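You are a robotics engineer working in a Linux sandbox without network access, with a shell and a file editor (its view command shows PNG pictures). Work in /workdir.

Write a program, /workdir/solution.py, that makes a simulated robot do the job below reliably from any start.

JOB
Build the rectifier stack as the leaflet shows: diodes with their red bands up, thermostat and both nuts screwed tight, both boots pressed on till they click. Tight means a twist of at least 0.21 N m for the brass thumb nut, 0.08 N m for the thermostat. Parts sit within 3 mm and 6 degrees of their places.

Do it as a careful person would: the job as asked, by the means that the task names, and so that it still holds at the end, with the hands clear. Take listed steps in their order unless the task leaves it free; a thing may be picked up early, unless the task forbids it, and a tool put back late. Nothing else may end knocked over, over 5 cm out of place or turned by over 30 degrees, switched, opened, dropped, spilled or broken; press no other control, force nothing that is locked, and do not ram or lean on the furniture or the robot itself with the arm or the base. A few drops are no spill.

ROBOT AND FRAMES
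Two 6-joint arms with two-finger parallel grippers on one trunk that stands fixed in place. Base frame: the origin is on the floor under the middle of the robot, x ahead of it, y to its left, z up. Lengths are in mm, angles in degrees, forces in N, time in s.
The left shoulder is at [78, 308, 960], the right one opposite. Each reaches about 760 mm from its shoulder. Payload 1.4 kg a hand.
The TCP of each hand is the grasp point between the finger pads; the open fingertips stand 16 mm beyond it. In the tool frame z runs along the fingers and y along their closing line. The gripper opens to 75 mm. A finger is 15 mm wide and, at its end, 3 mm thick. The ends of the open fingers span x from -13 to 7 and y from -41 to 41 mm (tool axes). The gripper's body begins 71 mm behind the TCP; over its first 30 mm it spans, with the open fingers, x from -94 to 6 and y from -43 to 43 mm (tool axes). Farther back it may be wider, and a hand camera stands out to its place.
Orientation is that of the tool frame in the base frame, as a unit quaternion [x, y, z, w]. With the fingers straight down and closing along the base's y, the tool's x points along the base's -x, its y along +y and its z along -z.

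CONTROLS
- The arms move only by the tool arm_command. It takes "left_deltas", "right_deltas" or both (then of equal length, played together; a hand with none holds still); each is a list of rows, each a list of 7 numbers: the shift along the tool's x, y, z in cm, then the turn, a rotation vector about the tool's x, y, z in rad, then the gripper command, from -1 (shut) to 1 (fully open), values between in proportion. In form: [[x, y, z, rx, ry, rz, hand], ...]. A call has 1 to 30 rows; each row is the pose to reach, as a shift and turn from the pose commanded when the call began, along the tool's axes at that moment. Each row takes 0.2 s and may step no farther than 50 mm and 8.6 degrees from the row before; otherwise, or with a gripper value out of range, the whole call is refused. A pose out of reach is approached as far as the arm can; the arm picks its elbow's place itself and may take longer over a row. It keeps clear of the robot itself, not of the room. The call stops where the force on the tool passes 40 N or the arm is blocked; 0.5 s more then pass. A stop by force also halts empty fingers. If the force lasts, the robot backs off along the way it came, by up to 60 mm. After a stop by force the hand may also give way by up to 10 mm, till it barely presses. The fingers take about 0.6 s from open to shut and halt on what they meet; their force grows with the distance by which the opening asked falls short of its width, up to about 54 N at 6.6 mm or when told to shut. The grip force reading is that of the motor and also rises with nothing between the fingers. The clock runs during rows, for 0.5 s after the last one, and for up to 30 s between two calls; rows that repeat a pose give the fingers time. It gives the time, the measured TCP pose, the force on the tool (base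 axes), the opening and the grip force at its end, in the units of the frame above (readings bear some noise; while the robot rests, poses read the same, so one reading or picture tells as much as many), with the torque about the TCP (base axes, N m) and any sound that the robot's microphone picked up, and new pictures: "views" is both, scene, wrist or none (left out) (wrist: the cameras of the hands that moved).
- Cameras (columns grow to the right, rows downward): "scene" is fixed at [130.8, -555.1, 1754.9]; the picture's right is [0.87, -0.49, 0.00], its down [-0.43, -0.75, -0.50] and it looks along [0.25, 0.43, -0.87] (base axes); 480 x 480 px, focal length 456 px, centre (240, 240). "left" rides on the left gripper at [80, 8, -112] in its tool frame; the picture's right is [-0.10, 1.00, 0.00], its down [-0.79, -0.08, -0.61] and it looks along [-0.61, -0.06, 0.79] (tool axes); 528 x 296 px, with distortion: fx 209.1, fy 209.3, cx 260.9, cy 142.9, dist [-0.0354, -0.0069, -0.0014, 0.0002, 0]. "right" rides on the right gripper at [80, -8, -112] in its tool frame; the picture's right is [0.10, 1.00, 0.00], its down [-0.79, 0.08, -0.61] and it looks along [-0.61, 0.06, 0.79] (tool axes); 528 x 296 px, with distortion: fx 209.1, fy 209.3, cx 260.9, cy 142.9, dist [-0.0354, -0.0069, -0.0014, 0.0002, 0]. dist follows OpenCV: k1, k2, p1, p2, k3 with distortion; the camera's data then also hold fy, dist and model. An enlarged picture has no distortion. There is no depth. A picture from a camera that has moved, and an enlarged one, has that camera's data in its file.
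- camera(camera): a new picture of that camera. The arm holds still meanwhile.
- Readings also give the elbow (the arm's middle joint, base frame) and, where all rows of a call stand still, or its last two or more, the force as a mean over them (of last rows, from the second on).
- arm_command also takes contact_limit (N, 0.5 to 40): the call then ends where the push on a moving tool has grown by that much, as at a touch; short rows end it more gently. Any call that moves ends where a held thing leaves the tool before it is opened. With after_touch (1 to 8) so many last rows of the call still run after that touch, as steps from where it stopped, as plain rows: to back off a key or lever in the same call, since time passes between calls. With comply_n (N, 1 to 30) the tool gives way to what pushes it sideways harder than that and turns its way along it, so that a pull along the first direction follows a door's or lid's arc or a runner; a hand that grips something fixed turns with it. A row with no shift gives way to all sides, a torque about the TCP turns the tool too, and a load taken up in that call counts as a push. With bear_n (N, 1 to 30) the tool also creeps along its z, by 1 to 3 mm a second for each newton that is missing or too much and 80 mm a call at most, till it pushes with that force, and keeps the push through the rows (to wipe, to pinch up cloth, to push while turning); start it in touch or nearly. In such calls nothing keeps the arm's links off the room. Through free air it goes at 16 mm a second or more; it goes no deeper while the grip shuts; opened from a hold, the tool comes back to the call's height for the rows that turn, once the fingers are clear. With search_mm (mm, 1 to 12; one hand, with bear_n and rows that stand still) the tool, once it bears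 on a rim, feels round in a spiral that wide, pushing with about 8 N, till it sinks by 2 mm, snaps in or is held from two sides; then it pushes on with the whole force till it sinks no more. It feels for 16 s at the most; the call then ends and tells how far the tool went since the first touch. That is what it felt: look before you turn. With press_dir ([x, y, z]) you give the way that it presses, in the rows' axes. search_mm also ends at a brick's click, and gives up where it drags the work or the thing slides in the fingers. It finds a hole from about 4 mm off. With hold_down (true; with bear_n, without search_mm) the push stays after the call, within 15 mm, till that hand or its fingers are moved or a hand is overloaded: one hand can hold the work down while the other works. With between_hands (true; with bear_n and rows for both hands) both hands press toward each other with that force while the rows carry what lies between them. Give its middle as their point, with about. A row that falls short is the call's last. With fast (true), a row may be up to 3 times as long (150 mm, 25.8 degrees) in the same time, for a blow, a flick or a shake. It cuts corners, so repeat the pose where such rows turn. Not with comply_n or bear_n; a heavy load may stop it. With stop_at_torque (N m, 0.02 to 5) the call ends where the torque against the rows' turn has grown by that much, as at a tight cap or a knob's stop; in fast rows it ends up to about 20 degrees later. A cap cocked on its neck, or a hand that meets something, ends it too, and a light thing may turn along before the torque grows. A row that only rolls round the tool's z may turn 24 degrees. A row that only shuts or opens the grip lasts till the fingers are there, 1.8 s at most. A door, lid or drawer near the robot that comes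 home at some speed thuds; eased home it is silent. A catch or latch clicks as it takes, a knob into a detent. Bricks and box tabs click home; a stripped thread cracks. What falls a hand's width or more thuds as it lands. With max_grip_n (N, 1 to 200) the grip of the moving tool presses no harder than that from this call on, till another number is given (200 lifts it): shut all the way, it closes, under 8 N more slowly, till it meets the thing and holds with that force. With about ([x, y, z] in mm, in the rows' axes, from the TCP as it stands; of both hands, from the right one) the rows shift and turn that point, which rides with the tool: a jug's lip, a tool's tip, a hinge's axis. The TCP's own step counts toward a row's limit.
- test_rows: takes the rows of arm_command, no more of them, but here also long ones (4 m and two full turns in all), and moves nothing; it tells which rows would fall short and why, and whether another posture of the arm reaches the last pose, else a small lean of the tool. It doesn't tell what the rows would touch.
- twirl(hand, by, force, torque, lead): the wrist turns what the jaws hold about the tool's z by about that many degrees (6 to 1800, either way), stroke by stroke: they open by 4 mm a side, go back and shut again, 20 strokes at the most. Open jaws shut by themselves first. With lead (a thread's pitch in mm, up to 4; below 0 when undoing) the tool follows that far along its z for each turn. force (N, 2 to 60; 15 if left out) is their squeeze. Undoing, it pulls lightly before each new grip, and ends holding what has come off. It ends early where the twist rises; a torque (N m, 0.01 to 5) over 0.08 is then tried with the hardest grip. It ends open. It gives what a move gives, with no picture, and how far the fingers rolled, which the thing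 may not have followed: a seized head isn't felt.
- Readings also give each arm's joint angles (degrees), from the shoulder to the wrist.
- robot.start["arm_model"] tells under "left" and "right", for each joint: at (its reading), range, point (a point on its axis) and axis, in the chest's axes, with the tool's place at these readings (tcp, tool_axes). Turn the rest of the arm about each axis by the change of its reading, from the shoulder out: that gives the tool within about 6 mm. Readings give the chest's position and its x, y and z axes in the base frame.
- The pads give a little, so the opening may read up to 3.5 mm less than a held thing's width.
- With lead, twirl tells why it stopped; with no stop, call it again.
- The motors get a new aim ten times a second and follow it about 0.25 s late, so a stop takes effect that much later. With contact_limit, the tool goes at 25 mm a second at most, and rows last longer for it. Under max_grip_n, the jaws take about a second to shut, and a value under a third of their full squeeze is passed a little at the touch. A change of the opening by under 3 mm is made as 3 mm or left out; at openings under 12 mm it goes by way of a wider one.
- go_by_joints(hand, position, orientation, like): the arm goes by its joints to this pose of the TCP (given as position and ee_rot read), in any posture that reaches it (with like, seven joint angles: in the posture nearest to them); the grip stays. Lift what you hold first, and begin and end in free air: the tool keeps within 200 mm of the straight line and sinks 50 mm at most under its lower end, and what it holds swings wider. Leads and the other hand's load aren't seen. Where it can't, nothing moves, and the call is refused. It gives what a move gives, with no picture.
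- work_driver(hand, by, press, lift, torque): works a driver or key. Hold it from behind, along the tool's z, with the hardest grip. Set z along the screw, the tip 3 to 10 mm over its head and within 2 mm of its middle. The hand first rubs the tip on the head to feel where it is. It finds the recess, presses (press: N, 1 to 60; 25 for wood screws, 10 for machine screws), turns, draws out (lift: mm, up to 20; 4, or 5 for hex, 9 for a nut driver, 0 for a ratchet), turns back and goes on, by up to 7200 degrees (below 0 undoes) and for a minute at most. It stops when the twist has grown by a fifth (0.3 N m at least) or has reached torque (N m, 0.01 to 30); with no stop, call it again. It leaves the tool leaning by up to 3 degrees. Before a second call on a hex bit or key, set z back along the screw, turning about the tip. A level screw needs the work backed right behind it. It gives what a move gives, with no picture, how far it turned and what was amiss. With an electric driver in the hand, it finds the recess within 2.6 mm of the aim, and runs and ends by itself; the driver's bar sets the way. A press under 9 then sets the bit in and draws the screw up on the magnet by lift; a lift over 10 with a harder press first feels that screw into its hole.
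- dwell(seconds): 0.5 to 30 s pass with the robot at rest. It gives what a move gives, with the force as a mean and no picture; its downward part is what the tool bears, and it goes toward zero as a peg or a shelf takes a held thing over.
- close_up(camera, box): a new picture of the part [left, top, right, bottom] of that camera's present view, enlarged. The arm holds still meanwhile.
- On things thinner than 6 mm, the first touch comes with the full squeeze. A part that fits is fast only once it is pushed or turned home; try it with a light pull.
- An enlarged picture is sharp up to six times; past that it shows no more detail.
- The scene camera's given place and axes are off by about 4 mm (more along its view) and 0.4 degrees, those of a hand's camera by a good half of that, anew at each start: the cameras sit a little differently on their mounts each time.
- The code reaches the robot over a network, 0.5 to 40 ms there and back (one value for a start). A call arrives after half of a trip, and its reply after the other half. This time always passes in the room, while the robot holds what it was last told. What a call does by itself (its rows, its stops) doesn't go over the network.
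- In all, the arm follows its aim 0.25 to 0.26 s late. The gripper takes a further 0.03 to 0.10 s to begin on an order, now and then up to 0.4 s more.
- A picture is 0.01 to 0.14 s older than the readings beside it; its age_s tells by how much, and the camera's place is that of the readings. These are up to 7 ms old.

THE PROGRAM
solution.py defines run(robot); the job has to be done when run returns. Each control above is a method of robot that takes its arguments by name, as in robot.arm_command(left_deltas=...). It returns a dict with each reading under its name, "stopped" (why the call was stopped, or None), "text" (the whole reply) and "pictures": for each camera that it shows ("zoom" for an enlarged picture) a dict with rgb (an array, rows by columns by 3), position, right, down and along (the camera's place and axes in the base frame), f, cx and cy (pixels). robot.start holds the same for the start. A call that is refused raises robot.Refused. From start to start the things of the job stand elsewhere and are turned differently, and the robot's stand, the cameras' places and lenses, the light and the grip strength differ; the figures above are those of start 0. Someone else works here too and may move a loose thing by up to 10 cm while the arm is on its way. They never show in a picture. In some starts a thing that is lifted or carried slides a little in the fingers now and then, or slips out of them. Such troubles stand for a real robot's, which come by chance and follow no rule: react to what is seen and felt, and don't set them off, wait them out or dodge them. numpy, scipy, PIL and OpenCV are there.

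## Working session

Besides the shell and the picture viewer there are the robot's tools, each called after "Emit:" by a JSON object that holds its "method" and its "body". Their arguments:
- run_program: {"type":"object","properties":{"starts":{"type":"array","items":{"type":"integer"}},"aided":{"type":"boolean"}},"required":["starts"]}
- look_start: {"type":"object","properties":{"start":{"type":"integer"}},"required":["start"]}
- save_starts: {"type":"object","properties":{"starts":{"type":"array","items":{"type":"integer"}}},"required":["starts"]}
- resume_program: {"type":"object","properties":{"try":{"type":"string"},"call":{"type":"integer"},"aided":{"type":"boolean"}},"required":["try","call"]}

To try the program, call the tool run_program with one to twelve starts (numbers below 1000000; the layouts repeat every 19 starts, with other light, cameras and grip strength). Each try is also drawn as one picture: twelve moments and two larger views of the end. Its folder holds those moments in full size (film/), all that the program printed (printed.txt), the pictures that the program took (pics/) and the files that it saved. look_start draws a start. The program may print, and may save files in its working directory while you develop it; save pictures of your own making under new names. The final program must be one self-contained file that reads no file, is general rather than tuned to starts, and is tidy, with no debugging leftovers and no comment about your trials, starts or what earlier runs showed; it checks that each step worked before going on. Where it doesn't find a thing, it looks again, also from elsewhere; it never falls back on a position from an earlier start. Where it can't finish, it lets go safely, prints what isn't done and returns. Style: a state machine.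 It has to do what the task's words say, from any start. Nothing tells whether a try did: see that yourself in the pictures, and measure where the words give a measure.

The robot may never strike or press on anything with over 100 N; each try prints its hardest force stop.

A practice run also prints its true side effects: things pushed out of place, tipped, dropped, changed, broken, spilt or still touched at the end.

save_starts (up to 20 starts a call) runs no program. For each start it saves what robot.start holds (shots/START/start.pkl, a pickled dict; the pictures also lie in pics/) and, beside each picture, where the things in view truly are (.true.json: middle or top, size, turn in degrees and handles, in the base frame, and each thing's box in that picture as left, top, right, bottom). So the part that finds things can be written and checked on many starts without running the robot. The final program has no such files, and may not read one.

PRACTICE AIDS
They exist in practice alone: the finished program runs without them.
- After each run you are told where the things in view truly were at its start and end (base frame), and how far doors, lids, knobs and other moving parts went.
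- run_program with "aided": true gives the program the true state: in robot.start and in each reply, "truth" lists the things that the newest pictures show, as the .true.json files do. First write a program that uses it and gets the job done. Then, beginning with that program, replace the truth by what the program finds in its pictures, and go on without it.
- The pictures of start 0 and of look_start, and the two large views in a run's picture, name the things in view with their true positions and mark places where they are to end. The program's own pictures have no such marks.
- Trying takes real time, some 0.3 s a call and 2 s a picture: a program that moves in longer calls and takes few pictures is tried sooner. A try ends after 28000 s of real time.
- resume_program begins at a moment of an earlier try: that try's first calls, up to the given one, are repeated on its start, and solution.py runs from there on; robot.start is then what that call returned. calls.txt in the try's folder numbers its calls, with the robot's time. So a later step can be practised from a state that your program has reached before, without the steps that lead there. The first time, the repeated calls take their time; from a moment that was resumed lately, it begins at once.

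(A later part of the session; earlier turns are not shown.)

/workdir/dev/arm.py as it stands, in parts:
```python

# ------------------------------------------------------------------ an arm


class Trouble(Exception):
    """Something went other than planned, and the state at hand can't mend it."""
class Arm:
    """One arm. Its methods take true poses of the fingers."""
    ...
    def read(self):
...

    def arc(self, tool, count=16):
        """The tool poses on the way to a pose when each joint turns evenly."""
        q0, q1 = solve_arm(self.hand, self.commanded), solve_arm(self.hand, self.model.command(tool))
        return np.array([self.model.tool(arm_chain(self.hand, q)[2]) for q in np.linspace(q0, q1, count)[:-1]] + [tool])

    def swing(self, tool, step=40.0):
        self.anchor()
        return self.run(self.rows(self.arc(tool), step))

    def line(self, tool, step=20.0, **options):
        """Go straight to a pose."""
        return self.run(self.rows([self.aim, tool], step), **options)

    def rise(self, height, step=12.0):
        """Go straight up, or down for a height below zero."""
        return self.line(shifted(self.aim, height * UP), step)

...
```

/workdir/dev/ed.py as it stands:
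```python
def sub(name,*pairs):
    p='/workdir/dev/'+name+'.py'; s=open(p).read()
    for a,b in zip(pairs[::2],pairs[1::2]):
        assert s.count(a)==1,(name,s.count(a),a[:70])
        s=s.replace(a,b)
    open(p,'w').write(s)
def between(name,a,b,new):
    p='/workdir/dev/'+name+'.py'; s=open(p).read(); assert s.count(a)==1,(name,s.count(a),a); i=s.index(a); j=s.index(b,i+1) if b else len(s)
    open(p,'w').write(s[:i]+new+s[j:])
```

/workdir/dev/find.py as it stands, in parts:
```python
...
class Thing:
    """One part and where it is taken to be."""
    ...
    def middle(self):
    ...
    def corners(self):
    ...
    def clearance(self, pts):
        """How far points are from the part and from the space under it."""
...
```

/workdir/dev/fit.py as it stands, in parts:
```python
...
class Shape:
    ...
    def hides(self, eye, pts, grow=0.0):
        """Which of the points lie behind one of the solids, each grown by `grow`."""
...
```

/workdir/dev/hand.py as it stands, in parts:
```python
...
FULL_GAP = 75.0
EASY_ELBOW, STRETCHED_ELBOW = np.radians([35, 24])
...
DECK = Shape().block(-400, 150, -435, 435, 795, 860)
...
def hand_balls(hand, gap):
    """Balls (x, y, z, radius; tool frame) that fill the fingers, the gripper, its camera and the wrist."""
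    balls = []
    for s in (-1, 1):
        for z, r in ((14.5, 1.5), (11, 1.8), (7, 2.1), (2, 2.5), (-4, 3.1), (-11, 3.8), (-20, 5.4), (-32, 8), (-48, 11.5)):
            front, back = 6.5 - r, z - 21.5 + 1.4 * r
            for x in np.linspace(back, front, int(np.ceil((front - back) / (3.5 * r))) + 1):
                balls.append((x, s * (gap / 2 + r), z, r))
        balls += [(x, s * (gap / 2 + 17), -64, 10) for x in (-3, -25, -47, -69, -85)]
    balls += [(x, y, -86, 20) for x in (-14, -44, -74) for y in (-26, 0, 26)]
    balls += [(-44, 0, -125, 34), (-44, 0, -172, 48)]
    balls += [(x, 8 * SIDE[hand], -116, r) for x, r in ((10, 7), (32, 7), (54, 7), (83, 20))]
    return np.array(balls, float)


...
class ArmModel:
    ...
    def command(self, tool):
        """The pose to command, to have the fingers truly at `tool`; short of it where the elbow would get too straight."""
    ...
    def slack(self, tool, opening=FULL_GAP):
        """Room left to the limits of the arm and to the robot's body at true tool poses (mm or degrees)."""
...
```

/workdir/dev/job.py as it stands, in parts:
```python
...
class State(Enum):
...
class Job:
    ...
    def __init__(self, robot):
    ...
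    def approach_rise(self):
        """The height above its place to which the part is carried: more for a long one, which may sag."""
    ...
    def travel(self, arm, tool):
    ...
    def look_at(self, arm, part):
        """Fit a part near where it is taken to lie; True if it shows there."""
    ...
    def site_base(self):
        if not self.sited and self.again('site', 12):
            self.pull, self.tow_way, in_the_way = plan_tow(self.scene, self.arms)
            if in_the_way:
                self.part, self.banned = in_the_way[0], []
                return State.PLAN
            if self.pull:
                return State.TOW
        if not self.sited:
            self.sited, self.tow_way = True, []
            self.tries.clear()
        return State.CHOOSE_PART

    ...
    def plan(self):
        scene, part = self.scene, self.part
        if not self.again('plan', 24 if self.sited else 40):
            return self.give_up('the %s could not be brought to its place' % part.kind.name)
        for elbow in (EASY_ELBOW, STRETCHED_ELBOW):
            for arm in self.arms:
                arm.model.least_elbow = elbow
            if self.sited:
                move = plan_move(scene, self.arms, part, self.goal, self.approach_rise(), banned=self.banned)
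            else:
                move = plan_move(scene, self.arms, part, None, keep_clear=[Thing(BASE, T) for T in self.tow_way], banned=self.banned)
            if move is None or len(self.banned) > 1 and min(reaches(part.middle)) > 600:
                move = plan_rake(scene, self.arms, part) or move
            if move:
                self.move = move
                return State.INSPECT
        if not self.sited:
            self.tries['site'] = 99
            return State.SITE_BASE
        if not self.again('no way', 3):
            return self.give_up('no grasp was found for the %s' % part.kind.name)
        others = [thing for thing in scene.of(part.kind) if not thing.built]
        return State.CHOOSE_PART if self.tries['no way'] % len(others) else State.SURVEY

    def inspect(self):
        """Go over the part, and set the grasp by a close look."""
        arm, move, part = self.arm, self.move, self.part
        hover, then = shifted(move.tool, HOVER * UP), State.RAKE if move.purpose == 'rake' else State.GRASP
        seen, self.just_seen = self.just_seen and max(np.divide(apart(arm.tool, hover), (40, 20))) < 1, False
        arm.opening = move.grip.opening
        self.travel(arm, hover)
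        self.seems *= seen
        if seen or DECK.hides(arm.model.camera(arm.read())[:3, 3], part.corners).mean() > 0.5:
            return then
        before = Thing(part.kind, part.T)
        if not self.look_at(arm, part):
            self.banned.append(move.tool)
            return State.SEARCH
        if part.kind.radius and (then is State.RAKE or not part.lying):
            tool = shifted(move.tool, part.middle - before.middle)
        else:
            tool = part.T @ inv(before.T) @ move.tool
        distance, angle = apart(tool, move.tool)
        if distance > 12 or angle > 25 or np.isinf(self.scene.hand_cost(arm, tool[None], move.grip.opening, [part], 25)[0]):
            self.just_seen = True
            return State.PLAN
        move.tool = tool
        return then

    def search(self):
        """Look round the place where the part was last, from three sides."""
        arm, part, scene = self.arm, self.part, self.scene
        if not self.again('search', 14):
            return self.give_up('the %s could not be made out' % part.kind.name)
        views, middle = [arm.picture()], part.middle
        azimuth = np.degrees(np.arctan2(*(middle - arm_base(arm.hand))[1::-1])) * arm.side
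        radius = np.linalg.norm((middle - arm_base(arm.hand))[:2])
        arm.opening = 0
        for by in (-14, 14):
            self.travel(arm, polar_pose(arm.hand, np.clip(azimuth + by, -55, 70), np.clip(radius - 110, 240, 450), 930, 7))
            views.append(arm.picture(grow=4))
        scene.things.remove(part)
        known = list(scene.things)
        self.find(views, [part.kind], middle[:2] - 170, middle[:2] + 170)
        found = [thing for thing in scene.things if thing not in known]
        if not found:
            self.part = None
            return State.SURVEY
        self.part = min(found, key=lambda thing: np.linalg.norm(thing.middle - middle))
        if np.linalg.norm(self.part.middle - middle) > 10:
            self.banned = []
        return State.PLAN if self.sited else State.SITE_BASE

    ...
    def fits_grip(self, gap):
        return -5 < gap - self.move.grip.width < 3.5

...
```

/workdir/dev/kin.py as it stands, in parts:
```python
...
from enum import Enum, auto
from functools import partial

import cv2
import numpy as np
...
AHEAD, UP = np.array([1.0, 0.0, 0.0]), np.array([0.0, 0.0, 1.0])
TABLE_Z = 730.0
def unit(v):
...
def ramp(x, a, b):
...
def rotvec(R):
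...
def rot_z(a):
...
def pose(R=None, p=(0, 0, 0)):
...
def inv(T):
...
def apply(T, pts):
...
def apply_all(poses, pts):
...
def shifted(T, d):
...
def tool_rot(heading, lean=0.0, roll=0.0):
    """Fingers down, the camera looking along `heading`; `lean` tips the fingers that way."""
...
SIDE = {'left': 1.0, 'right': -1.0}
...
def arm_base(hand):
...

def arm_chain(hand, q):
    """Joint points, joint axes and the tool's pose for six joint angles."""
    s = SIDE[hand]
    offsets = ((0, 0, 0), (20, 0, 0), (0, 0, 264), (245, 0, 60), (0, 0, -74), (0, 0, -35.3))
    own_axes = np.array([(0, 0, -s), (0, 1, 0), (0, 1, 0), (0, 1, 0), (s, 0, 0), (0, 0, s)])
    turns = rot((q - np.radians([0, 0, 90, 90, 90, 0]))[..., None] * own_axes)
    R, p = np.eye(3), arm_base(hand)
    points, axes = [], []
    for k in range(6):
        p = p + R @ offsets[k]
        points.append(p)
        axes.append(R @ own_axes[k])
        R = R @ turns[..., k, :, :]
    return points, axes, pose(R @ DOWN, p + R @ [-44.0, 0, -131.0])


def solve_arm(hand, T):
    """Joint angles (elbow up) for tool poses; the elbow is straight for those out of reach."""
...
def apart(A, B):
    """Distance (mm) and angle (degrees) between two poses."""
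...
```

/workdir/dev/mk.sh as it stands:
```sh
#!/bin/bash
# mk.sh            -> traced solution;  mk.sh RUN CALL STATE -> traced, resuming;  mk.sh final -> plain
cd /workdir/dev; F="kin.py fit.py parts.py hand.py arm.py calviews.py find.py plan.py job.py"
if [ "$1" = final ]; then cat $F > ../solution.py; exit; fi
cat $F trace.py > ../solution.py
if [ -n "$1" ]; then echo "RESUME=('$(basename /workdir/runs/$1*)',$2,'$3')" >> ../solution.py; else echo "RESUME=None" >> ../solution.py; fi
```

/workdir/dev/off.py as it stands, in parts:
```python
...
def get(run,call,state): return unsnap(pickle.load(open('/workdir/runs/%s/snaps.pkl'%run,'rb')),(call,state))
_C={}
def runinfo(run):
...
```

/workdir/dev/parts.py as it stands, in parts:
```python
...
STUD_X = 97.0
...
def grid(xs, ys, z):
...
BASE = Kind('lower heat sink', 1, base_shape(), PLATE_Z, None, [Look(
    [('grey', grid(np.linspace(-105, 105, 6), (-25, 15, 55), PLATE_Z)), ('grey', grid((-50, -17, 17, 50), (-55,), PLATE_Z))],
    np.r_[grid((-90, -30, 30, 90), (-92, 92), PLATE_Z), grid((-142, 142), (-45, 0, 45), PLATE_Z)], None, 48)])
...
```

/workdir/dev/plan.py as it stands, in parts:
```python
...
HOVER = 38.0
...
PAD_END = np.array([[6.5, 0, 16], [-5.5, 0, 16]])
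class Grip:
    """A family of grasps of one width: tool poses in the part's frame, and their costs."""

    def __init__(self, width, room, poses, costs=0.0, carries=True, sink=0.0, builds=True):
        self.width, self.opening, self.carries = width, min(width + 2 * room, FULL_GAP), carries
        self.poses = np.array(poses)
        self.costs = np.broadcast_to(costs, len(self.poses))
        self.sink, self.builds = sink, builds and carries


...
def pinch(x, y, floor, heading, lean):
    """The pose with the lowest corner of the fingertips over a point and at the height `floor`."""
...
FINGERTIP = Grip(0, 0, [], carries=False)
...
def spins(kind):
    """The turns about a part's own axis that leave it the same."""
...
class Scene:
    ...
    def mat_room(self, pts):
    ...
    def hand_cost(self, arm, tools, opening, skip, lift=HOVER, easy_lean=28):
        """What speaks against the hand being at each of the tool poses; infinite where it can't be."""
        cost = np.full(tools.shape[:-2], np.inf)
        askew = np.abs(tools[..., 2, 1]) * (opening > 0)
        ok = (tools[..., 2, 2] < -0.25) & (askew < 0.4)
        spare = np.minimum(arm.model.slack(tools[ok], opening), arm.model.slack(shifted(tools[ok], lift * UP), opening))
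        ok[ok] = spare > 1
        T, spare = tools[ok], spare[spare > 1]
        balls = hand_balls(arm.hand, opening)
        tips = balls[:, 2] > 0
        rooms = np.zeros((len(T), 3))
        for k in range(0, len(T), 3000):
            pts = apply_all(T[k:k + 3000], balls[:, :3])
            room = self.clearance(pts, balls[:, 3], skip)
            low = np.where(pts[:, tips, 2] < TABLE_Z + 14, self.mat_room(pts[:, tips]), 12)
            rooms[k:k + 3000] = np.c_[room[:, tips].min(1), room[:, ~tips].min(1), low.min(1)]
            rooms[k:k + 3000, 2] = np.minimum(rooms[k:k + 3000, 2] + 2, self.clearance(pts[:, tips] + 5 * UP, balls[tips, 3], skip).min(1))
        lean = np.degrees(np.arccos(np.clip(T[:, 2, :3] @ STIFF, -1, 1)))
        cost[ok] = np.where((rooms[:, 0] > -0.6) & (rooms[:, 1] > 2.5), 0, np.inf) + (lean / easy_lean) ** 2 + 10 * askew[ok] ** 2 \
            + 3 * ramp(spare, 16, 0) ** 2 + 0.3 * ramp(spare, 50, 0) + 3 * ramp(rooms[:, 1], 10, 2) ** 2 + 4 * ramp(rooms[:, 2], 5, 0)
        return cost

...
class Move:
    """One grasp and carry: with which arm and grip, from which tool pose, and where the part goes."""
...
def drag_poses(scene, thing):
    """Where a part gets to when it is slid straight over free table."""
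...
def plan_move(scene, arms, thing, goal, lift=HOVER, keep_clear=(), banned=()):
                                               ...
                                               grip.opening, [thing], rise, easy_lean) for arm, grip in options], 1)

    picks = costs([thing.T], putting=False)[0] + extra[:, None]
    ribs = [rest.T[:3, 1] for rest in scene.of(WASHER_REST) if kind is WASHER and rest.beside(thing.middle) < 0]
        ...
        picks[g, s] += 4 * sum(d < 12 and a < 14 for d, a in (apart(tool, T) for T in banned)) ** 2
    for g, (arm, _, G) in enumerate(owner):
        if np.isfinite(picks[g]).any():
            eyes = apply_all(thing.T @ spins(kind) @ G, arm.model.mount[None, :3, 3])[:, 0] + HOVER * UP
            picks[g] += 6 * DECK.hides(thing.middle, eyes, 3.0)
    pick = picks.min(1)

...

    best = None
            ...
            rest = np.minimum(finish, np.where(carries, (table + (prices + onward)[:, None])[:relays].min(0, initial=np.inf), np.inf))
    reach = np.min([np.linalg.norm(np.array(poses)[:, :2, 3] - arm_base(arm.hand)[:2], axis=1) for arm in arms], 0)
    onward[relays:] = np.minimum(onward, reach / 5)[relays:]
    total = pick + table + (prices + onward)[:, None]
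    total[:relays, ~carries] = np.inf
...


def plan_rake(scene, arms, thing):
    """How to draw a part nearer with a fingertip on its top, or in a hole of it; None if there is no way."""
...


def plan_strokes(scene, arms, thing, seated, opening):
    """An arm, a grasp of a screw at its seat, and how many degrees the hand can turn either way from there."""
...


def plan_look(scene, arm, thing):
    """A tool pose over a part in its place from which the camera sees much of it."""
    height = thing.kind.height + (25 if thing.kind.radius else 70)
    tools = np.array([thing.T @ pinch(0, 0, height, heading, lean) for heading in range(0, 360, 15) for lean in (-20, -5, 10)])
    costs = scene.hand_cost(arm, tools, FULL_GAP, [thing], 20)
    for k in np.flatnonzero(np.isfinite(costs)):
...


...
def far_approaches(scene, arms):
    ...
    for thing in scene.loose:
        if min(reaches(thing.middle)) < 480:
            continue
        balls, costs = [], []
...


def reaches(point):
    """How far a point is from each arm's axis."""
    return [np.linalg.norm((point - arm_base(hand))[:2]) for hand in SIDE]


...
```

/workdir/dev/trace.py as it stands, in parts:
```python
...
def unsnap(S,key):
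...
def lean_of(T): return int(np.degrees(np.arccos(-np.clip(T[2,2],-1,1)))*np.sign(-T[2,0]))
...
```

```bash
cd /workdir/dev; cat > /tmp/e.py <<'E'
exec(open('/workdir/dev/ed.py').read())
sub('hand','(83, 20))]','(83, 16))]')
between('arm','    def arc(','    def swing(','''    def arc(self, tool, count=16):
        """The tool poses on the way to a pose when each joint turns evenly; but the arm swings round only while it is drawn in."""
        q0, q1 = solve_arm(self.hand, self.commanded), solve_arm(self.hand, self.model.command(tool))
        r0, r1 = (reach(self.hand, T[:3, 3]) for T in (self.aim, tool))
        share = np.clip((SWING_REACH - min(r0, r1)) / (abs(r1 - r0) + 1), 0.3, 1) if abs(q1[0] - q0[0]) > 0.15 else 1
        shares = np.linspace(np.zeros(6), np.ones(6), count)
        shares[:, 0] = ramp(shares[:, 0], 0, share) if r1 > r0 else ramp(shares[:, 0], 1 - share, 1)
        return np.array([self.model.tool(arm_chain(self.hand, q)[2]) for q in (q0 + shares * (q1 - q0))[:-1]] + [tool])

    def over(self, tool, height):
        """The pose above another, and as little ahead of it as the robot's platform asks for."""
        options = shifted(tool, height * UP + np.outer(np.arange(0, 13, 2), AHEAD))
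        return options[np.argmax(self.model.slack(options, self.opening) > 1)]

''')
sub('arm','''        """Go straight up, or down for a height below zero."""
        return self.line(shifted(self.aim, height * UP), step)''','''        return self.line(self.over(self.aim, height), step)''',
'''# ------------------------------------------------------------------ an arm
''','''# ------------------------------------------------------------------ an arm

SWING_REACH = 470.0
''')
sub('kin','''def arm_chain(''','''def reach(hand, point):
    """How far a point is from an arm's axis."""
    return np.linalg.norm((point - arm_base(hand))[..., :2], axis=-1)


def arm_chain(''')
sub('plan','''    def __init__(self, width, room, poses, costs=0.0, carries=True, sink=0.0, builds=True):
        self.width, self.opening, self.carries = width, min(width + 2 * room, FULL_GAP), carries
''','''    def __init__(self, width, room, poses, costs=0.0, carries=True, sink=0.0, builds=True, play=0.0):
        self.width, self.opening, self.carries = width, min(width + play + 2 * room, FULL_GAP), carries
''','''self.sink, self.builds = sink, builds and carries''','''self.sink, self.builds, self.play = sink, builds and carries, play''',
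'''        spare = np.minimum(arm.model.slack(tools[ok], opening), arm.model.slack(shifted(tools[ok], lift * UP), opening))
''','''        above = shifted(tools[ok], lift * UP + 10 * AHEAD * (tools[ok][:, :1, 3] < 230))
        spare = np.minimum(arm.model.slack(tools[ok], opening), arm.model.slack(above, opening))
''',
'''        rooms = np.zeros((len(T), 3))
''','''        rooms = np.zeros((len(T), 4))
''','''            rooms[k:k + 3000] = np.c_[room[:, tips].min(1), room[:, ~tips].min(1), low.min(1)]
            rooms[k:k + 3000, 2] = np.minimum(rooms[k:k + 3000, 2] + 2, self.clearance(pts[:, tips] + 5 * UP, balls[tips, 3], skip).min(1))
''','''            low = np.minimum(low + 2, self.clearance(pts[:, tips] + 5 * UP, balls[tips, 3], skip))
            camera = np.where(pts[:, -1, 2] < TABLE_Z + 30, self.mat_room(pts[:, -1]), 20)
            rooms[k:k + 3000] = np.c_[room[:, tips].min(1), room[:, ~tips].min(1), low.min(1), camera]
''',
''' + 4 * ramp(rooms[:, 2], 5, 0)
''',''' + 4 * ramp(rooms[:, 2], 5, 0) \\
            + 8 * ramp(rooms[:, 3], 18, 8)
''',
'''    reach = np.min([np.linalg.norm(np.array(poses)[:, :2, 3] - arm_base(arm.hand)[:2], axis=1) for arm in arms], 0)
    onward[relays:] = np.minimum(onward, reach / 5)[relays:]
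''','''    onward[relays:] = np.minimum(onward, np.min(reaches(np.array(poses)[:, :3, 3]), 0) / 5)[relays:]
''',
'''    """How far a point is from each arm's axis."""
    return [np.linalg.norm((point - arm_base(hand))[:2]) for hand in SIDE]''','''    return [reach(hand, point) for hand in SIDE]''',
'''    height = thing.kind.height + (25 if thing.kind.radius else 70)
    tools = np.array([thing.T @ pinch(0, 0, height, heading, lean) for heading in range(0, 360, 15) for lean in (-20, -5, 10)])
''','''    (x, y, _), height = thing.middle, thing.corners[:, 2].max() + (25 if thing.kind.radius else 70)
    tools = np.array([pinch(max(x, 200), y, height, heading, lean) for heading in range(0, 360, 15) for lean in (-35, -20, -5, 10)])
''','"""A tool pose over a part in its place from which','"""A tool pose over a part from which',
'''        if min(reaches(thing.middle)) < 480:
''','''        if min(reaches(thing.middle)) < 480 and thing.middle[0] > 230:
''',
'''    for g, (arm, _, G) in enumerate(owner):
        if np.isfinite(picks[g]).any():
            eyes = apply_all(thing.T @ spins(kind) @ G, arm.model.mount[None, :3, 3])[:, 0] + HOVER * UP
            picks[g] += 6 * DECK.hides(thing.middle, eyes, 3.0)
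''','')
between('plan','def plan_rake(','def plan_strokes(','''def plan_draw(scene, arm, thing, grip, tools, costs, purpose):
    """The moves that draw a part toward an arm from the best of some tool poses."""
    costs = costs + scene.hand_cost(arm, tools, grip.opening, [thing], 25)
    tool, moves = tools[costs.argmin()], []
    for target in drag_poses(scene, thing) if np.isfinite(costs.min()) else ():
        shift = target[:3, 3] - thing.T[:3, 3]
        gain = reach(arm.hand, thing.middle) - reach(arm.hand, thing.middle + shift)
        if gain > 0.7 * np.linalg.norm(shift) and np.linalg.norm(shift) < 110:
            way = scene.hand_cost(arm, shifted(tool, np.outer((0.33, 0.67, 1), shift)), grip.opening, [thing], 25)
            moves.append(Move(arm, grip, tool, target, purpose, costs.min() - gain / 10 + way.max() / 2))
    return moves


def cheapest(moves):
    return min((move for move in moves if np.isfinite(move.cost)), key=lambda move: move.cost, default=None)


def plan_pinch(scene, arms, thing):
    """How to draw a round part nearer, pinched in whichever way it lies; None if there is no way."""
    kind, moves = thing.kind, []
    if kind.radius is None:
        return None
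    size = np.hypot(kind.radius, kind.height / 2 + 2) if thing.lying else kind.radius
    grip = Grip(2 * kind.radius, 6, [], carries=False, play=2 * (size - kind.radius))
    low, top = thing.corners[:, 2].min(), thing.corners[:, 2].max()
    options = np.array([(short, floor, turn, lean) for short in (-3, 0, 3) for floor in np.linspace(low + 0.8, max(top - 10, low + 1), 6)
                        for turn in range(-24, 25, 8) for lean in range(30, 68)])
    for arm in arms:
        out = unit((thing.middle - arm_base(arm.hand)) * (1, 1, 0))
        heading = np.degrees(np.arctan2(out[1], out[0]))
        tools = np.array([pinch(*(thing.middle - short * out)[:2], floor, heading + turn, lean) for short, floor, turn, lean in options])
        costs = options[:, 0] + 4 * (options[:, 1] - low) / (top - low) + 3 * thing.lying * np.abs(tools[:, :3, 1] @ thing.T[:3, 2])
        moves += plan_draw(scene, arm, thing, grip, tools, costs, 'drag')
    return cheapest(moves)


def plan_rake(scene, arms, thing):
    """How to draw a part nearer with a fingertip on its top, or in a hole of it; None if there is no way."""
    if thing.kind.radius:
        spots = [np.r_[thing.middle[:2], thing.corners[:, 2].max() - 0.5]]
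    else:
        spots = apply(thing.T, grid((-STUD_X, STUD_X), (0,), thing.kind.shape.boxes[0][5] - 1.5))
    moves = []
    for arm, spot in ((arm, spot) for arm in arms for spot in spots):
        balls, out = hand_balls(arm.hand, 0), unit((spot - arm_base(arm.hand)) * (1, 1, 0))
        tools = pose(np.array([tool_rot(np.arctan2(out[1], out[0]) + turn, lean) @ rot_z(roll) for turn in (-0.25, 0, 0.25)
                               for lean in np.radians(range(20, 76, 3)) for roll in np.radians(range(-100, 101, 10))]))
        low = apply_all(tools, balls[:, :3])[..., 2] - balls[:, 3]
        tools[:, :3, 3] = spot + 3 * out - 16 * tools[:, :3, 2] * (1, 1, 0) - low[:, balls[:, 2] > 12].min(1)[:, None] * UP
        clear = (thing.clearance(apply_all(tools, balls[:, :3])) - balls[:, 3])[:, balls[:, 2] < 0].min(1) > 0
        costs = np.where(clear, 20 * thing.lying * np.abs(tools[:, 2, 0]), np.inf)
        moves += plan_draw(scene, arm, thing, FINGERTIP, tools, costs, 'rake')
    return cheapest(moves)


''')
between('job','''        for elbow in (EASY_ELBOW, STRETCHED_ELBOW):''','''        if not self.sited:
            self.tries['site'] = 99''','''        if self.sited:
            carrying = partial(plan_move, goal=self.goal, lift=self.approach_rise(), banned=self.banned)
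        else:
            carrying = partial(plan_move, goal=None, keep_clear=[Thing(BASE, T) for T in self.tow_way], banned=self.banned)
        planners = [carrying, plan_pinch, plan_rake]
        first = min(len(self.banned) // 2, 2) if min(reaches(part.middle)) > 600 else 0
        for planner, elbow in product(planners[first:] + planners[:first], (EASY_ELBOW, STRETCHED_ELBOW)):
            for arm in self.arms:
                arm.model.least_elbow = elbow
            move = planner(scene, self.arms, part)
            if move:
                self.move = move
                return State.INSPECT
''')
between('job','''        hover, then = shifted(move.tool, HOVER * UP)''','''    def search(self):''','''        arm.opening = move.grip.opening
        hover, then = arm.over(move.tool, HOVER), State.RAKE if move.purpose == 'rake' else State.GRASP
        blind = DECK.hides((hover @ arm.model.mount)[:3, 3], part.corners).any()
        seen, self.just_seen = self.just_seen and (blind or max(np.divide(apart(arm.tool, hover), (40, 20))) < 1), False
        if not seen:
            arm.opening = FULL_GAP if blind else arm.opening
            self.travel(arm, plan_look(self.scene, arm, part) if blind else hover)
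            before = Thing(part.kind, part.T)
            if not self.look_at(arm, part):
                self.banned.append(move.tool)
                return State.SEARCH
            if part.kind.radius and not (part.lying and move.grip.carries):
                tool = shifted(move.tool, part.middle - before.middle)
            else:
                tool = part.T @ inv(before.T) @ move.tool
            distance, angle = apart(tool, move.tool)
            if distance > 12 or angle > 25 or np.isinf(self.scene.hand_cost(arm, tool[None], move.grip.opening, [part], 25)[0]):
                self.just_seen = True
                return State.PLAN
            move.tool = tool
        if seen or blind:
            arm.opening = move.grip.opening
            self.travel(arm, arm.over(move.tool, HOVER))
        return then

''')
sub('job','''return -5 < gap - self.move.grip.width < 3.5''','''return -5 < gap - self.move.grip.width < 3.5 + self.move.grip.play''',
'''        radius = np.linalg.norm((middle - arm_base(arm.hand))[:2])
''','''        radius = reach(arm.hand, middle)
''')
sub('kin','from functools import partial\n','from functools import partial\nfrom itertools import product\n')
sub('plan','for arm, spot in ((arm, spot) for arm in arms for spot in spots):','for arm, spot in product(arms, spots):')
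E
python3 /tmp/e.py; grep -n "def shifted" -A6 kin.py;  cat > /tmp/t.py <<'E'
exec(open('/workdir/dev/off.py').read())
import time
for run,key in (('040_start118',(200,'PLAN')),('040_start120',(231,'PLAN')),('040_start120',(268,'PLAN')),('040_start120',(389,'PLAN')),('039_start119',(633,'PLAN'))):
    j=get(run,*key); t=time.time(); s=j.plan(); m=j.move; p=j.part
    print(run,key,s,round(time.time()-t,1),m.purpose,round(m.cost,1),m.arm.hand,'lean',lean_of(m.tool),'elbow',np.degrees(m.arm.model.least_elbow),'r',reach(m.arm.hand,p.middle).round(),(apply(m.tool,PAD_END)-p.middle*(1,1,0)).round(1).tolist(),(m.target[:3,3]-p.T[:3,3]).round())
    if DECK.hides((m.arm.over(m.tool,HOVER)@m.arm.model.mount)[:3,3],p.corners).any():
        T=plan_look(j.scene,m.arm,p); print('  look',T[:3,3].round(),lean_of(T),DECK.hides((T@m.arm.model.mount)[:3,3],p.corners).mean())
E
python3 /tmp/t.py
```

```text
72:def shifted(T, d):
73-    T = T.copy()
74-    T[..., :3, 3] += d
75-    return T
76-
77-
78-DOWN = np.diag([-1.0, 1.0, -1.0])
040_start118 (200, 'PLAN') State.INSPECT 0.1 build 2.3 left lean -5 elbow 35.0 r 275.0 [[-6.6, 0.0, 749.3], [5.4, 0.0, 748.3]] [ 79. 128.  45.]Traceback (most recent call last):
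  File "/tmp/t.py", line 6, in <module>
    if DECK.hides((m.arm.over(m.tool,HOVER)@m.arm.model.mount)[:3,3],p.corners).any():
                   ~~~~~~~~~~^^^^^^^^^^^^^^
  File "sol", line 980, in over
  File "sol", line 74, in shifted
ValueError: non-broadcastable output operand with shape (3,) doesn't match the broadcast shape (7,3)
```

```bash
cd /workdir/dev; cat > /tmp/e.py <<'E'
exec(open('/workdir/dev/ed.py').read())
sub('kin','''    T = T.copy()
    T[..., :3, 3] += d
    return T
''','''    return pose(T[..., :3, :3], T[..., :3, 3] + d)
''')
E
python3 /tmp/e.py; grep -n "^def pose" -A12 kin.py; python3 /tmp/t.py
```

```text
53:def pose(R=None, p=(0, 0, 0)):
54-    R = np.eye(3) if R is None else R
55-    T = np.zeros(R.shape[:-2] + (4, 4))
56-    T[..., :3, :3], T[..., :3, 3], T[..., 3, 3] = R, p, 1
57-    return T
58-
59-
60-def inv(T):
61-    return pose(T[:3, :3].T, -T[:3, :3].T @ T[:3, 3])
62-
63-
64-def apply(T, pts):
65-    return np.asarray(pts, float) @ T[:3, :3].T + T[:3, 3]
040_start118 (200, 'PLAN') State.INSPECT 0.1 build 2.3 left lean -5 elbow 35.0 r 275.0 [[-6.6, 0.0, 749.3], [5.4, 0.0, 748.3]] [ 79. 128.  45.]Traceback (most recent call last):
  File "/tmp/t.py", line 6, in <module>
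    if DECK.hides((m.arm.over(m.tool,HOVER)@m.arm.model.mount)[:3,3],p.corners).any():
                   ~~~~~~~~~~^^^^^^^^^^^^^^
  File "sol", line 978, in over
  File "sol", line 73, in shifted
  File "sol", line 56, in pose
ValueError: could not broadcast input array from shape (7,3) into shape (3,)
```

```bash
cd /workdir/dev; cat > /tmp/e.py <<'E'
exec(open('/workdir/dev/ed.py').read())
sub('kin','''    T = np.zeros(R.shape[:-2] + (4, 4))
''','''    T = np.zeros(np.broadcast_shapes(R.shape[:-2], np.shape(p)[:-1]) + (4, 4))
''')
E
python3 /tmp/e.py; python3 /tmp/t.py
```

```text
040_start118 (200, 'PLAN') State.INSPECT 0.2 build 2.3 left lean -5 elbow 35.0 r 275.0 [[-6.6, 0.0, 749.3], [5.4, 0.0, 748.3]] [ 79. 128.  45.]
  look [203.  49. 807.] -19 0.0
040_start120 (231, 'PLAN') State.INSPECT 9.2 relay 16.4 right lean 59 elbow 35.0 r 728.0 [[0.5, 0.0, 751.6], [6.5, 0.1, 762.0]] [-258.  101.    0.]
040_start120 (268, 'PLAN') State.INSPECT 0.9 drag 10.4 right lean 54 elbow 35.0 r 711.0 [[-3.8, -0.8, 733.4], [3.1, 0.6, 743.1]] [-97. -26.   0.]
040_start120 (389, 'PLAN') State.INSPECT 0.8 drag -3.9 right lean 49 elbow 35.0 r 691.0 [[2.0, 0.5, 733.6], [9.6, 2.4, 742.7]] [-87. -50.   0.]
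039_start119 (633, 'PLAN') State.INSPECT 10.0 relay 18.3 right lean -14 elbow 35.0 r 351.0 [[-6.7, 1.5, 736.5], [4.7, -1.1, 733.6]] [ 216. -531.    0.]
  look [203.  30. 790.] -19 0.0
```

```bash
cd /workdir/dev; ./mk.sh
```

```text
(no output)
```

Emit:
{"method": "run_program", "body": {"starts": [127,128,137,139]}}

```text
start 127: the program ran to its end; ended at 1435 s after 651 calls; force stops 0; side effects: none; picture: runs/041_start127/film.png
truly, at the start (base frame, mm): lower heat sink middle [484.0, 165.0, 785.0], turned -89.0 degrees; lower bus bar middle [561.0, 438.0, 752.0], turned -90.0 degrees; upper bus bar middle [743.0, -167.0, 748.0], turned 47.0 degrees; diode locator middle [643.0, 169.0, 745.0], turned -76.0 degrees; disc diode middle [448.0, 454.0, 740.0], turned 68.0 degrees; disc diode middle [324.0, 549.0, 740.0], turned 24.0 degrees; disc diode middle [332.0, 217.0, 740.0], turned -148.0 degrees; upper heat sink middle [705.0, 559.0, 748.0], turned -80.0 degrees; stud sleeve middle [377.0, 277.0, 748.0], turned -107.0 degrees; insulating collar middle [778.0, -200.0, 734.0], turned 8.0 degrees; thrust washer middle [383.0, -190.0, 743.0], turned -101.0 degrees; stud sleeve middle [456.0, -45.0, 748.0], turned 169.0 degrees; insulating collar middle [420.0, -257.0, 734.0], turned 146.0 degrees; thrust washer middle [434.0, -199.0, 743.0], turned -101.0 degrees; blue terminal boot middle [502.0, 736.0, 739.0], turned 34.0 degrees; red terminal boot middle [398.0, 525.0, 739.0], turned 14.0 degrees
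truly, at the end (base frame, mm): lower heat sink middle [389.0, 46.0, 785.0], turned -115.0 degrees; lower bus bar middle [357.0, 60.0, 785.0], turned -115.0 degrees; upper bus bar middle [722.0, -130.0, 747.0], turned 43.0 degrees; diode locator middle [389.0, 45.0, 782.0], turned -115.0 degrees; disc diode middle [411.0, 93.0, 789.0], turned -46.0 degrees; disc diode middle [367.0, -4.0, 789.0], turned -75.0 degrees; disc diode middle [388.0, 44.0, 789.0], turned 113.0 degrees; upper heat sink middle [705.0, 559.0, 748.0], turned -80.0 degrees; stud sleeve middle [430.0, 134.0, 793.0], turned -126.0 degrees; insulating collar middle [778.0, -200.0, 734.0], turned 8.0 degrees; thrust washer middle [383.0, -190.0, 743.0], turned -101.0 degrees; stud sleeve middle [348.0, -42.0, 793.0], turned -171.0 degrees; insulating collar middle [420.0, -257.0, 734.0], turned 146.0 degrees; thrust washer middle [434.0, -199.0, 743.0], turned -101.0 degrees; blue terminal boot middle [502.0, 736.0, 739.0], turned 34.0 degrees; red terminal boot middle [398.0, 525.0, 739.0], turned 14.0 degrees
Stopped: no grasp was found for the upper bar.
Not done: upper bar, upper heat sink, collar, collar, washer, washer, nut, nut, nut, blue boot, red boot

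start 128: the program ran to its end; ended at 1811 s after 873 calls; force stops 0; side effects: none; picture: runs/041_start128/film.png
truly, at the start (base frame, mm): lower heat sink middle [498.0, 107.0, 785.0], turned -86.0 degrees; lower bus bar middle [542.0, 371.0, 752.0], turned -85.0 degrees; upper bus bar middle [551.0, -225.0, 752.0], turned -90.0 degrees; diode locator middle [665.0, 149.0, 745.0], turned -86.0 degrees; disc diode middle [406.0, 576.0, 740.0], turned -110.0 degrees; disc diode middle [386.0, 334.0, 740.0], turned 79.0 degrees; disc diode middle [274.0, 169.0, 740.0], turned -32.0 degrees; upper heat sink middle [753.0, 413.0, 748.0], turned 172.0 degrees; stud sleeve middle [445.0, -143.0, 748.0], turned 36.0 degrees; insulating collar middle [394.0, -418.0, 734.0], turned 16.0 degrees; thrust washer middle [623.0, -376.0, 743.0], turned -120.0 degrees; stud sleeve middle [405.0, -198.0, 748.0], turned -155.0 degrees; insulating collar middle [602.0, -66.0, 734.0], turned -145.0 degrees; thrust washer middle [668.0, -402.0, 743.0], turned -120.0 degrees; blue terminal boot middle [612.0, 546.0, 739.0], turned 79.0 degrees; red terminal boot middle [298.0, 442.0, 739.0], turned -116.0 degrees
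truly, at the end (base frame, mm): lower heat sink middle [367.0, -1.0, 785.0], turned -124.0 degrees; lower bus bar middle [339.0, 18.0, 785.0], turned -124.0 degrees; upper bus bar middle [340.0, 17.0, 809.0], turned -124.0 degrees; diode locator middle [366.0, -1.0, 782.0], turned -124.0 degrees; disc diode middle [336.0, -44.0, 789.0], turned 110.0 degrees; disc diode middle [394.0, 43.0, 789.0], turned -45.0 degrees; disc diode middle [366.0, -1.0, 789.0], turned 9.0 degrees; upper heat sink middle [367.0, -2.0, 821.0], turned 56.0 degrees; stud sleeve middle [421.0, 79.0, 793.0], turned 90.0 degrees; insulating collar middle [314.0, -82.0, 816.0], turned 85.0 degrees; thrust washer middle [421.0, 79.0, 824.0], turned -35.0 degrees; stud sleeve middle [313.0, -82.0, 793.0], turned -113.0 degrees; insulating collar middle [421.0, 79.0, 818.0], turned -105.0 degrees; blue terminal boot middle [332.0, 89.0, 791.0], turned 95.0 degrees; red terminal boot middle [272.0, -4.0, 815.0], turned 64.0 degrees; brass thumb nut middle [313.0, -82.0, 830.0], turned -129.0 degrees
The rectifier stack is built.

start 137: the program ran to its end; ended at 1682 s after 806 calls; force stops 0; side effects: none; picture: runs/041_start137/film.png
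truly, at the start (base frame, mm): lower heat sink middle [406.0, 220.0, 785.0], turned 114.0 degrees; lower bus bar middle [495.0, 500.0, 752.0], turned -92.0 degrees; upper bus bar middle [581.0, -158.0, 744.0], turned -17.0 degrees; diode locator middle [585.0, 216.0, 745.0], turned -80.0 degrees; disc diode middle [238.0, 655.0, 740.0], turned 171.0 degrees; disc diode middle [287.0, 566.0, 740.0], turned 129.0 degrees; disc diode middle [494.0, 679.0, 740.0], turned -67.0 degrees; upper heat sink middle [738.0, 589.0, 748.0], turned 137.0 degrees; stud sleeve middle [180.0, 52.0, 748.0], turned -116.0 degrees; insulating collar middle [529.0, 35.0, 734.0], turned -159.0 degrees; thrust washer middle [538.0, -317.0, 743.0], turned -59.0 degrees; stud sleeve middle [306.0, 29.0, 748.0], turned -86.0 degrees; insulating collar middle [399.0, -304.0, 734.0], turned 156.0 degrees; thrust washer middle [582.0, -290.0, 743.0], turned -59.0 degrees; blue terminal boot middle [195.0, 592.0, 739.0], turned 72.0 degrees; red terminal boot middle [609.0, 379.0, 739.0], turned -145.0 degrees
truly, at the end (base frame, mm): lower heat sink middle [343.0, 135.0, 785.0], turned 153.0 degrees; lower bus bar middle [359.0, 166.0, 785.0], turned 153.0 degrees; upper bus bar middle [358.0, 165.0, 810.0], turned 153.0 degrees; diode locator middle [343.0, 136.0, 782.0], turned -27.0 degrees; disc diode middle [390.0, 112.0, 789.0], turned 99.0 degrees; disc diode middle [342.0, 137.0, 789.0], turned 11.0 degrees; upper heat sink middle [341.0, 135.0, 822.0], turned 153.0 degrees; stud sleeve middle [256.0, 180.0, 793.0], turned -173.0 degrees; insulating collar middle [429.0, 91.0, 819.0], turned -135.0 degrees; thrust washer middle [256.0, 179.0, 822.0], turned -32.0 degrees; stud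 sleeve middle [429.0, 91.0, 793.0], turned -39.0 degrees; insulating collar middle [256.0, 179.0, 816.0], turned -146.0 degrees; thrust washer middle [428.0, 91.0, 824.0], turned -34.0 degrees; blue terminal boot middle [429.0, 180.0, 791.0], turned 169.0 degrees; red terminal boot middle [329.0, 230.0, 815.0], turned 169.0 degrees; brass thumb nut middle [429.0, 91.0, 833.0], turned -77.0 degrees
The rectifier stack is built.

start 139: the program ran to its end; ended at 1105 s after 513 calls; force stops 0; side effects: none; picture: runs/041_start139/film.png
truly, at the start (base frame, mm): lower heat sink middle [575.0, 157.0, 785.0], turned 91.0 degrees; lower bus bar middle [613.0, 437.0, 752.0], turned -85.0 degrees; upper bus bar middle [399.0, -175.0, 740.0], turned 81.0 degrees; diode locator middle [710.0, 147.0, 745.0], turned -87.0 degrees; disc diode middle [331.0, 290.0, 740.0], turned -56.0 degrees; disc diode middle [419.0, 351.0, 740.0], turned -91.0 degrees; disc diode middle [313.0, 598.0, 740.0], turned 60.0 degrees; upper heat sink middle [735.0, 443.0, 748.0], turned -90.0 degrees; stud sleeve middle [474.0, 170.0, 748.0], turned -161.0 degrees; insulating collar middle [656.0, -6.0, 734.0], turned 113.0 degrees; thrust washer middle [539.0, -308.0, 743.0], turned -101.0 degrees; stud sleeve middle [783.0, -276.0, 748.0], turned 130.0 degrees; insulating collar middle [410.0, 123.0, 734.0], turned 8.0 degrees; thrust washer middle [590.0, -318.0, 743.0], turned -101.0 degrees; blue terminal boot middle [649.0, 591.0, 739.0], turned -141.0 degrees; red terminal boot middle [426.0, 554.0, 739.0], turned 90.0 degrees
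truly, at the end (base frame, mm): lower heat sink middle [335.0, 79.0, 785.0], turned 88.0 degrees; lower bus bar middle [613.0, 437.0, 752.0], turned -85.0 degrees; upper bus bar middle [399.0, -175.0, 740.0], turned 81.0 degrees; diode locator middle [710.0, 147.0, 745.0], turned -87.0 degrees; disc diode middle [331.0, 290.0, 740.0], turned -56.0 degrees; disc diode middle [419.0, 351.0, 740.0], turned -91.0 degrees; disc diode middle [313.0, 598.0, 740.0], turned 60.0 degrees; upper heat sink middle [735.0, 443.0, 748.0], turned -90.0 degrees; stud sleeve middle [286.0, 484.0, 748.0], turned -12.0 degrees; insulating collar middle [656.0, -6.0, 734.0], turned 113.0 degrees; thrust washer middle [539.0, -308.0, 743.0], turned -101.0 degrees; stud sleeve middle [783.0, -276.0, 748.0], turned 130.0 degrees; insulating collar middle [366.0, 445.0, 734.0], turned 7.0 degrees; thrust washer middle [590.0, -318.0, 743.0], turned -101.0 degrees; blue terminal boot middle [649.0, 591.0, 739.0], turned -141.0 degrees; red terminal boot middle [426.0, 554.0, 739.0], turned 90.0 degrees
Stopped: the thermostat could not be brought to its place.
Not done: thermostat, sleeve, sleeve, lower bar, locator, diode, diode, diode, upper bar, upper heat sink, collar, collar, washer, washer, nut, nut, nut, blue boot, red boot
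```

```bash
cd /workdir/dev; cat > flow.sh <<'E'
#!/bin/bash
# flow.sh RUNGLOB a b : states with their notes between two calls
awk -v a=$2 -v b=$3 '/^[0-9]/{on=($1>=a&&$1<=b)} on' /workdir/runs/$1/trace.txt | grep -v "^   \.\|^   ~\|^   cpu" | cut -c1-170 | awk '/^[0-9]/{printf "%s%s",(NR>1?" | ":""),$1" "$2; next}{printf " {%s}",$0}' | tr -s ' ' | sed 's/{ /{/g'; echo
E
chmod +x flow.sh; ./sum.sh '041*' | cut -c1-420; ./flow.sh '041*139' 160 330
```

```text
== 041_start127
  188 thermostat: 95rel 110TOW 122rel
  284 lower bar: 236rel 240INSPx 240dra
  326 locator: 284rel
   upper bar: 379dra 396SURVE 439dra 454dra 456INSPx 456dra 469dra 483SURVE 526dra 541dra 555dra 557SEARC 562SURVE 605dra 620dra 634dra !no grasp was found for the upper bar
  END 651 cpu 439.2
== 041_start128
  230 thermostat: 96SURVE 96rel 111rel 127TOW 145RAKE 156dra 169rel
  358 locator: 311rel
  455 upper bar: 414dra
  528 upper heat sink: 455dra CHECK0.64 750 [-0.09 0.19 30.7] 33.0 2.3 NOT CHECK0.70 725 [0.87 -1.8 4.2] 7.9 2.1 NOT 501VERIx
  549 collar: taps2
  570 collar: taps2
  619 washer: 578GRASx 586SEARC 599GRASx taps2
  653 washer: 619rel taps2
  834 blue boot: CHECK0.74 143 [1.9 0.87 0.92] -3.2 0.34
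  870 red boot: 836INSPx CHECK0.63 169 [0.86 0.51 1.1] -3.3 0.63
  END 873 cpu 251.0
== 041_start137
  166 thermostat: 94TOW 105rel 107INSPx 107rel
  287 diode: taps2
  421 upper bar: 336rel 344GRASx 344rel 350SEARC 355rel 361GRASx 361rel 367SEARC 372rel 378GRASx 378rel
  483 upper heat sink: 423RAKE 434dra 436INSPx 436dra 448rel 450SEARC
  504 collar: taps2
  536 collar: taps5
  565 washer: 544GRASx taps2
  586 washer: taps2
  631 nut: CHECK0.53 146 [0.34 -0.86 6.7] -2.9 0.53
  693 nut: CHECK0.60 145 [-0.11 -0.25 6.5] -3.0 1.2
  759 blue boot: 716rel CHECK0.84 197 [-0.60 -1.0 1.5] -4.1 0.40
  803 red boot: 759rel CHECK0.87 192 [-0.33 -0.03 1.4] -3.7 0.39
  END 806 cpu 285.1
== 041_start139
   thermostat: 96SURVE 96rel 112rel 128rel 145TOW 155TOW 166rel 182rel 196rel 210rel 224rel 238rel 252rel 266rel 280rel 294rel 308rel 322rel 336rel 350rel 364rel 378rel 393SEARC 398rel 412rel 426rel 440rel 454rel 468rel 482rel 496rel !the thermostat could not be brought to its place
  END 513 cpu 423.3
166 SITE_BASE {base [336 78 730] 87.8 None} | 166 CHOOSE_PART | 166 PLAN {move relay right lean 11 w 22 cost 13.2 from [439 -275 740] r 389 lying to [490 -50 741]} | 166 INSPECT | 170 GRASP | 174 CARRY | 175 SET_DOWN | 182 PLAN {move relay right lean 11 w 22 cost 13.2 from [439 -280 740] r 389 lying to [490 -50 741]} | 182 INSPECT | 184 GRASP | 188 CARRY | 189 SET_DOWN | 196 PLAN {move relay right lean 11 w 22 cost 13.2 from [438 -281 740] r 388 lying to [490 -50 741]} | 196 INSPECT | 198 GRASP | 202 CARRY | 203 SET_DOWN | 210 PLAN {move relay right lean 10 w 22 cost 13.2 from [439 -284 740] r 389 lying to [490 -50 741]} | 210 INSPECT | 212 GRASP | 216 CARRY | 217 SET_DOWN | 224 PLAN {move relay right lean 10 w 22 cost 13.2 from [438 -280 740] r 388 lying to [490 -50 741]} | 224 INSPECT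 | 226 GRASP | 230 CARRY | 231 SET_DOWN | 238 PLAN {move relay right lean 11 w 22 cost 13.2 from [438 -278 740] r 388 lying to [490 -50 741]} | 238 INSPECT | 240 GRASP | 244 CARRY | 245 SET_DOWN | 252 PLAN {move relay right lean 11 w 22 cost 13.2 from [438 -280 740] r 388 lying to [490 -50 741]} | 252 INSPECT | 254 GRASP | 258 CARRY | 259 SET_DOWN | 266 PLAN {move relay right lean 11 w 22 cost 13.2 from [439 -282 740] r 389 lying to [490 -50 741]} | 266 INSPECT | 268 GRASP | 272 CARRY | 273 SET_DOWN | 280 PLAN {move relay right lean 11 w 22 cost 13.2 from [438 -280 740] r 388 lying to [490 -50 741]} | 280 INSPECT | 282 GRASP | 286 CARRY | 287 SET_DOWN | 294 PLAN {move relay right lean 11 w 22 cost 13.2 from [438 -277 740] r 388 lying to [490 -50 741]} | 294 INSPECT | 296 GRASP | 300 CARRY | 301 SET_DOWN | 308 PLAN {move relay right lean 11 w 22 cost 13.2 from [438 -273 740] r 388 lying to [490 -50 741]} | 308 INSPECT | 310 GRASP | 314 CARRY | 315 SET_DOWN | 322 PLAN {move relay right lean 10 w 22 cost 13.2 from [439 -279 740] r 389 lying to [490 -50 741]} | 322 INSPECT | 324 GRASP | 328 CARRY | 329 SET_DOWN
```

```bash
cd /workdir/dev; cat > screws.py <<'E'
import sys
exec(open('/workdir/dev/off.py').read())
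for d in sorted(sum((glob.glob('/workdir/runs/'+a) for a in sys.argv[1:]),[])):
    run=os.path.basename(d)
    try: P,L,S=runinfo(run)
    except Exception: continue
    ks=[k for k in S if k[0]!='mat']; out=[]
    for i,(a,b) in enumerate(zip(ks,ks[1:])):
        if a[1]!='SCREW': continue
        j=unsnap(S,a); j2=unsnap(S,b); h=j2.move.arm.hand; tot=0; tq=[]; prev=None
        for n,name,k,r in L:
            if a[0]<n<=b[0] and name=='arm_command' and h+'_deltas' in k:
                R=Rotation.from_quat(r[h+'_ee_rot']).as_matrix()
                if prev is not None and r[h+'_finger_gap']<j2.move.grip.width+2 and pg<j2.move.grip.width+2:
                    tot-=np.degrees(rotvec(R@prev.T)[2]); tq.append(abs(r[h+'_wrist_torque'][2]))
                prev=R; pg=r[h+'_finger_gap']
        after=unsnap(S,ks[i+2]).rise if i+2<len(ks) else 0
        out.append('%s %.1f>%.1f %d(%.1fmm) tq%.2f'%(j.part.kind.name[:3],j.rise,after,tot,tot/360*1.25,max(tq[-3:],default=0)))
    if len(out)>1: print(run[-3:],' | '.join(out))
    del _C[run]
E
python3 screws.py '03[89]_*' '04*'
```

```text
116 the 2.2>-0.9 12(0.0mm) tq0.17 | nut 8.4>1.6 148(0.5mm) tq0.08 | nut 7.3>-0.9 14(0.0mm) tq0.33 | nut -0.9>-0.4 76(0.3mm) tq0.46
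119 the 2.5>-0.4 13(0.0mm) tq0.35 | nut 5.2>2.7 149(0.5mm) tq0.06 | nut 8.4>-0.3 17(0.1mm) tq0.40 | nut -0.3>2.5 14(0.0mm) tq0.28
125 the 2.4>-0.3 13(0.0mm) tq0.16 | nut 6.3>1.5 149(0.5mm) tq0.05 | nut 7.9>-0.7 13(0.0mm) tq0.41 | nut -0.7>0.5 14(0.0mm) tq0.34
126 the 2.4>-0.4 12(0.0mm) tq0.39 | nut 7.2>1.6 149(0.5mm) tq0.08 | nut 7.5>-0.3 12(0.0mm) tq0.36 | nut -0.3>0.1 12(0.0mm) tq0.61
128 the 2.5>-0.2 13(0.0mm) tq0.33 | nut 7.0>2.1 149(0.5mm) tq0.05 | nut 7.7>-0.3 10(0.0mm) tq0.53 | nut -0.3>0.8 13(0.0mm) tq0.25
137 the 2.3>-0.1 11(0.0mm) tq0.26 | nut 6.1>2.7 149(0.5mm) tq0.11 | nut 6.0>-0.2 14(0.1mm) tq0.32 | nut -0.2>2.3 15(0.1mm) tq0.22
```

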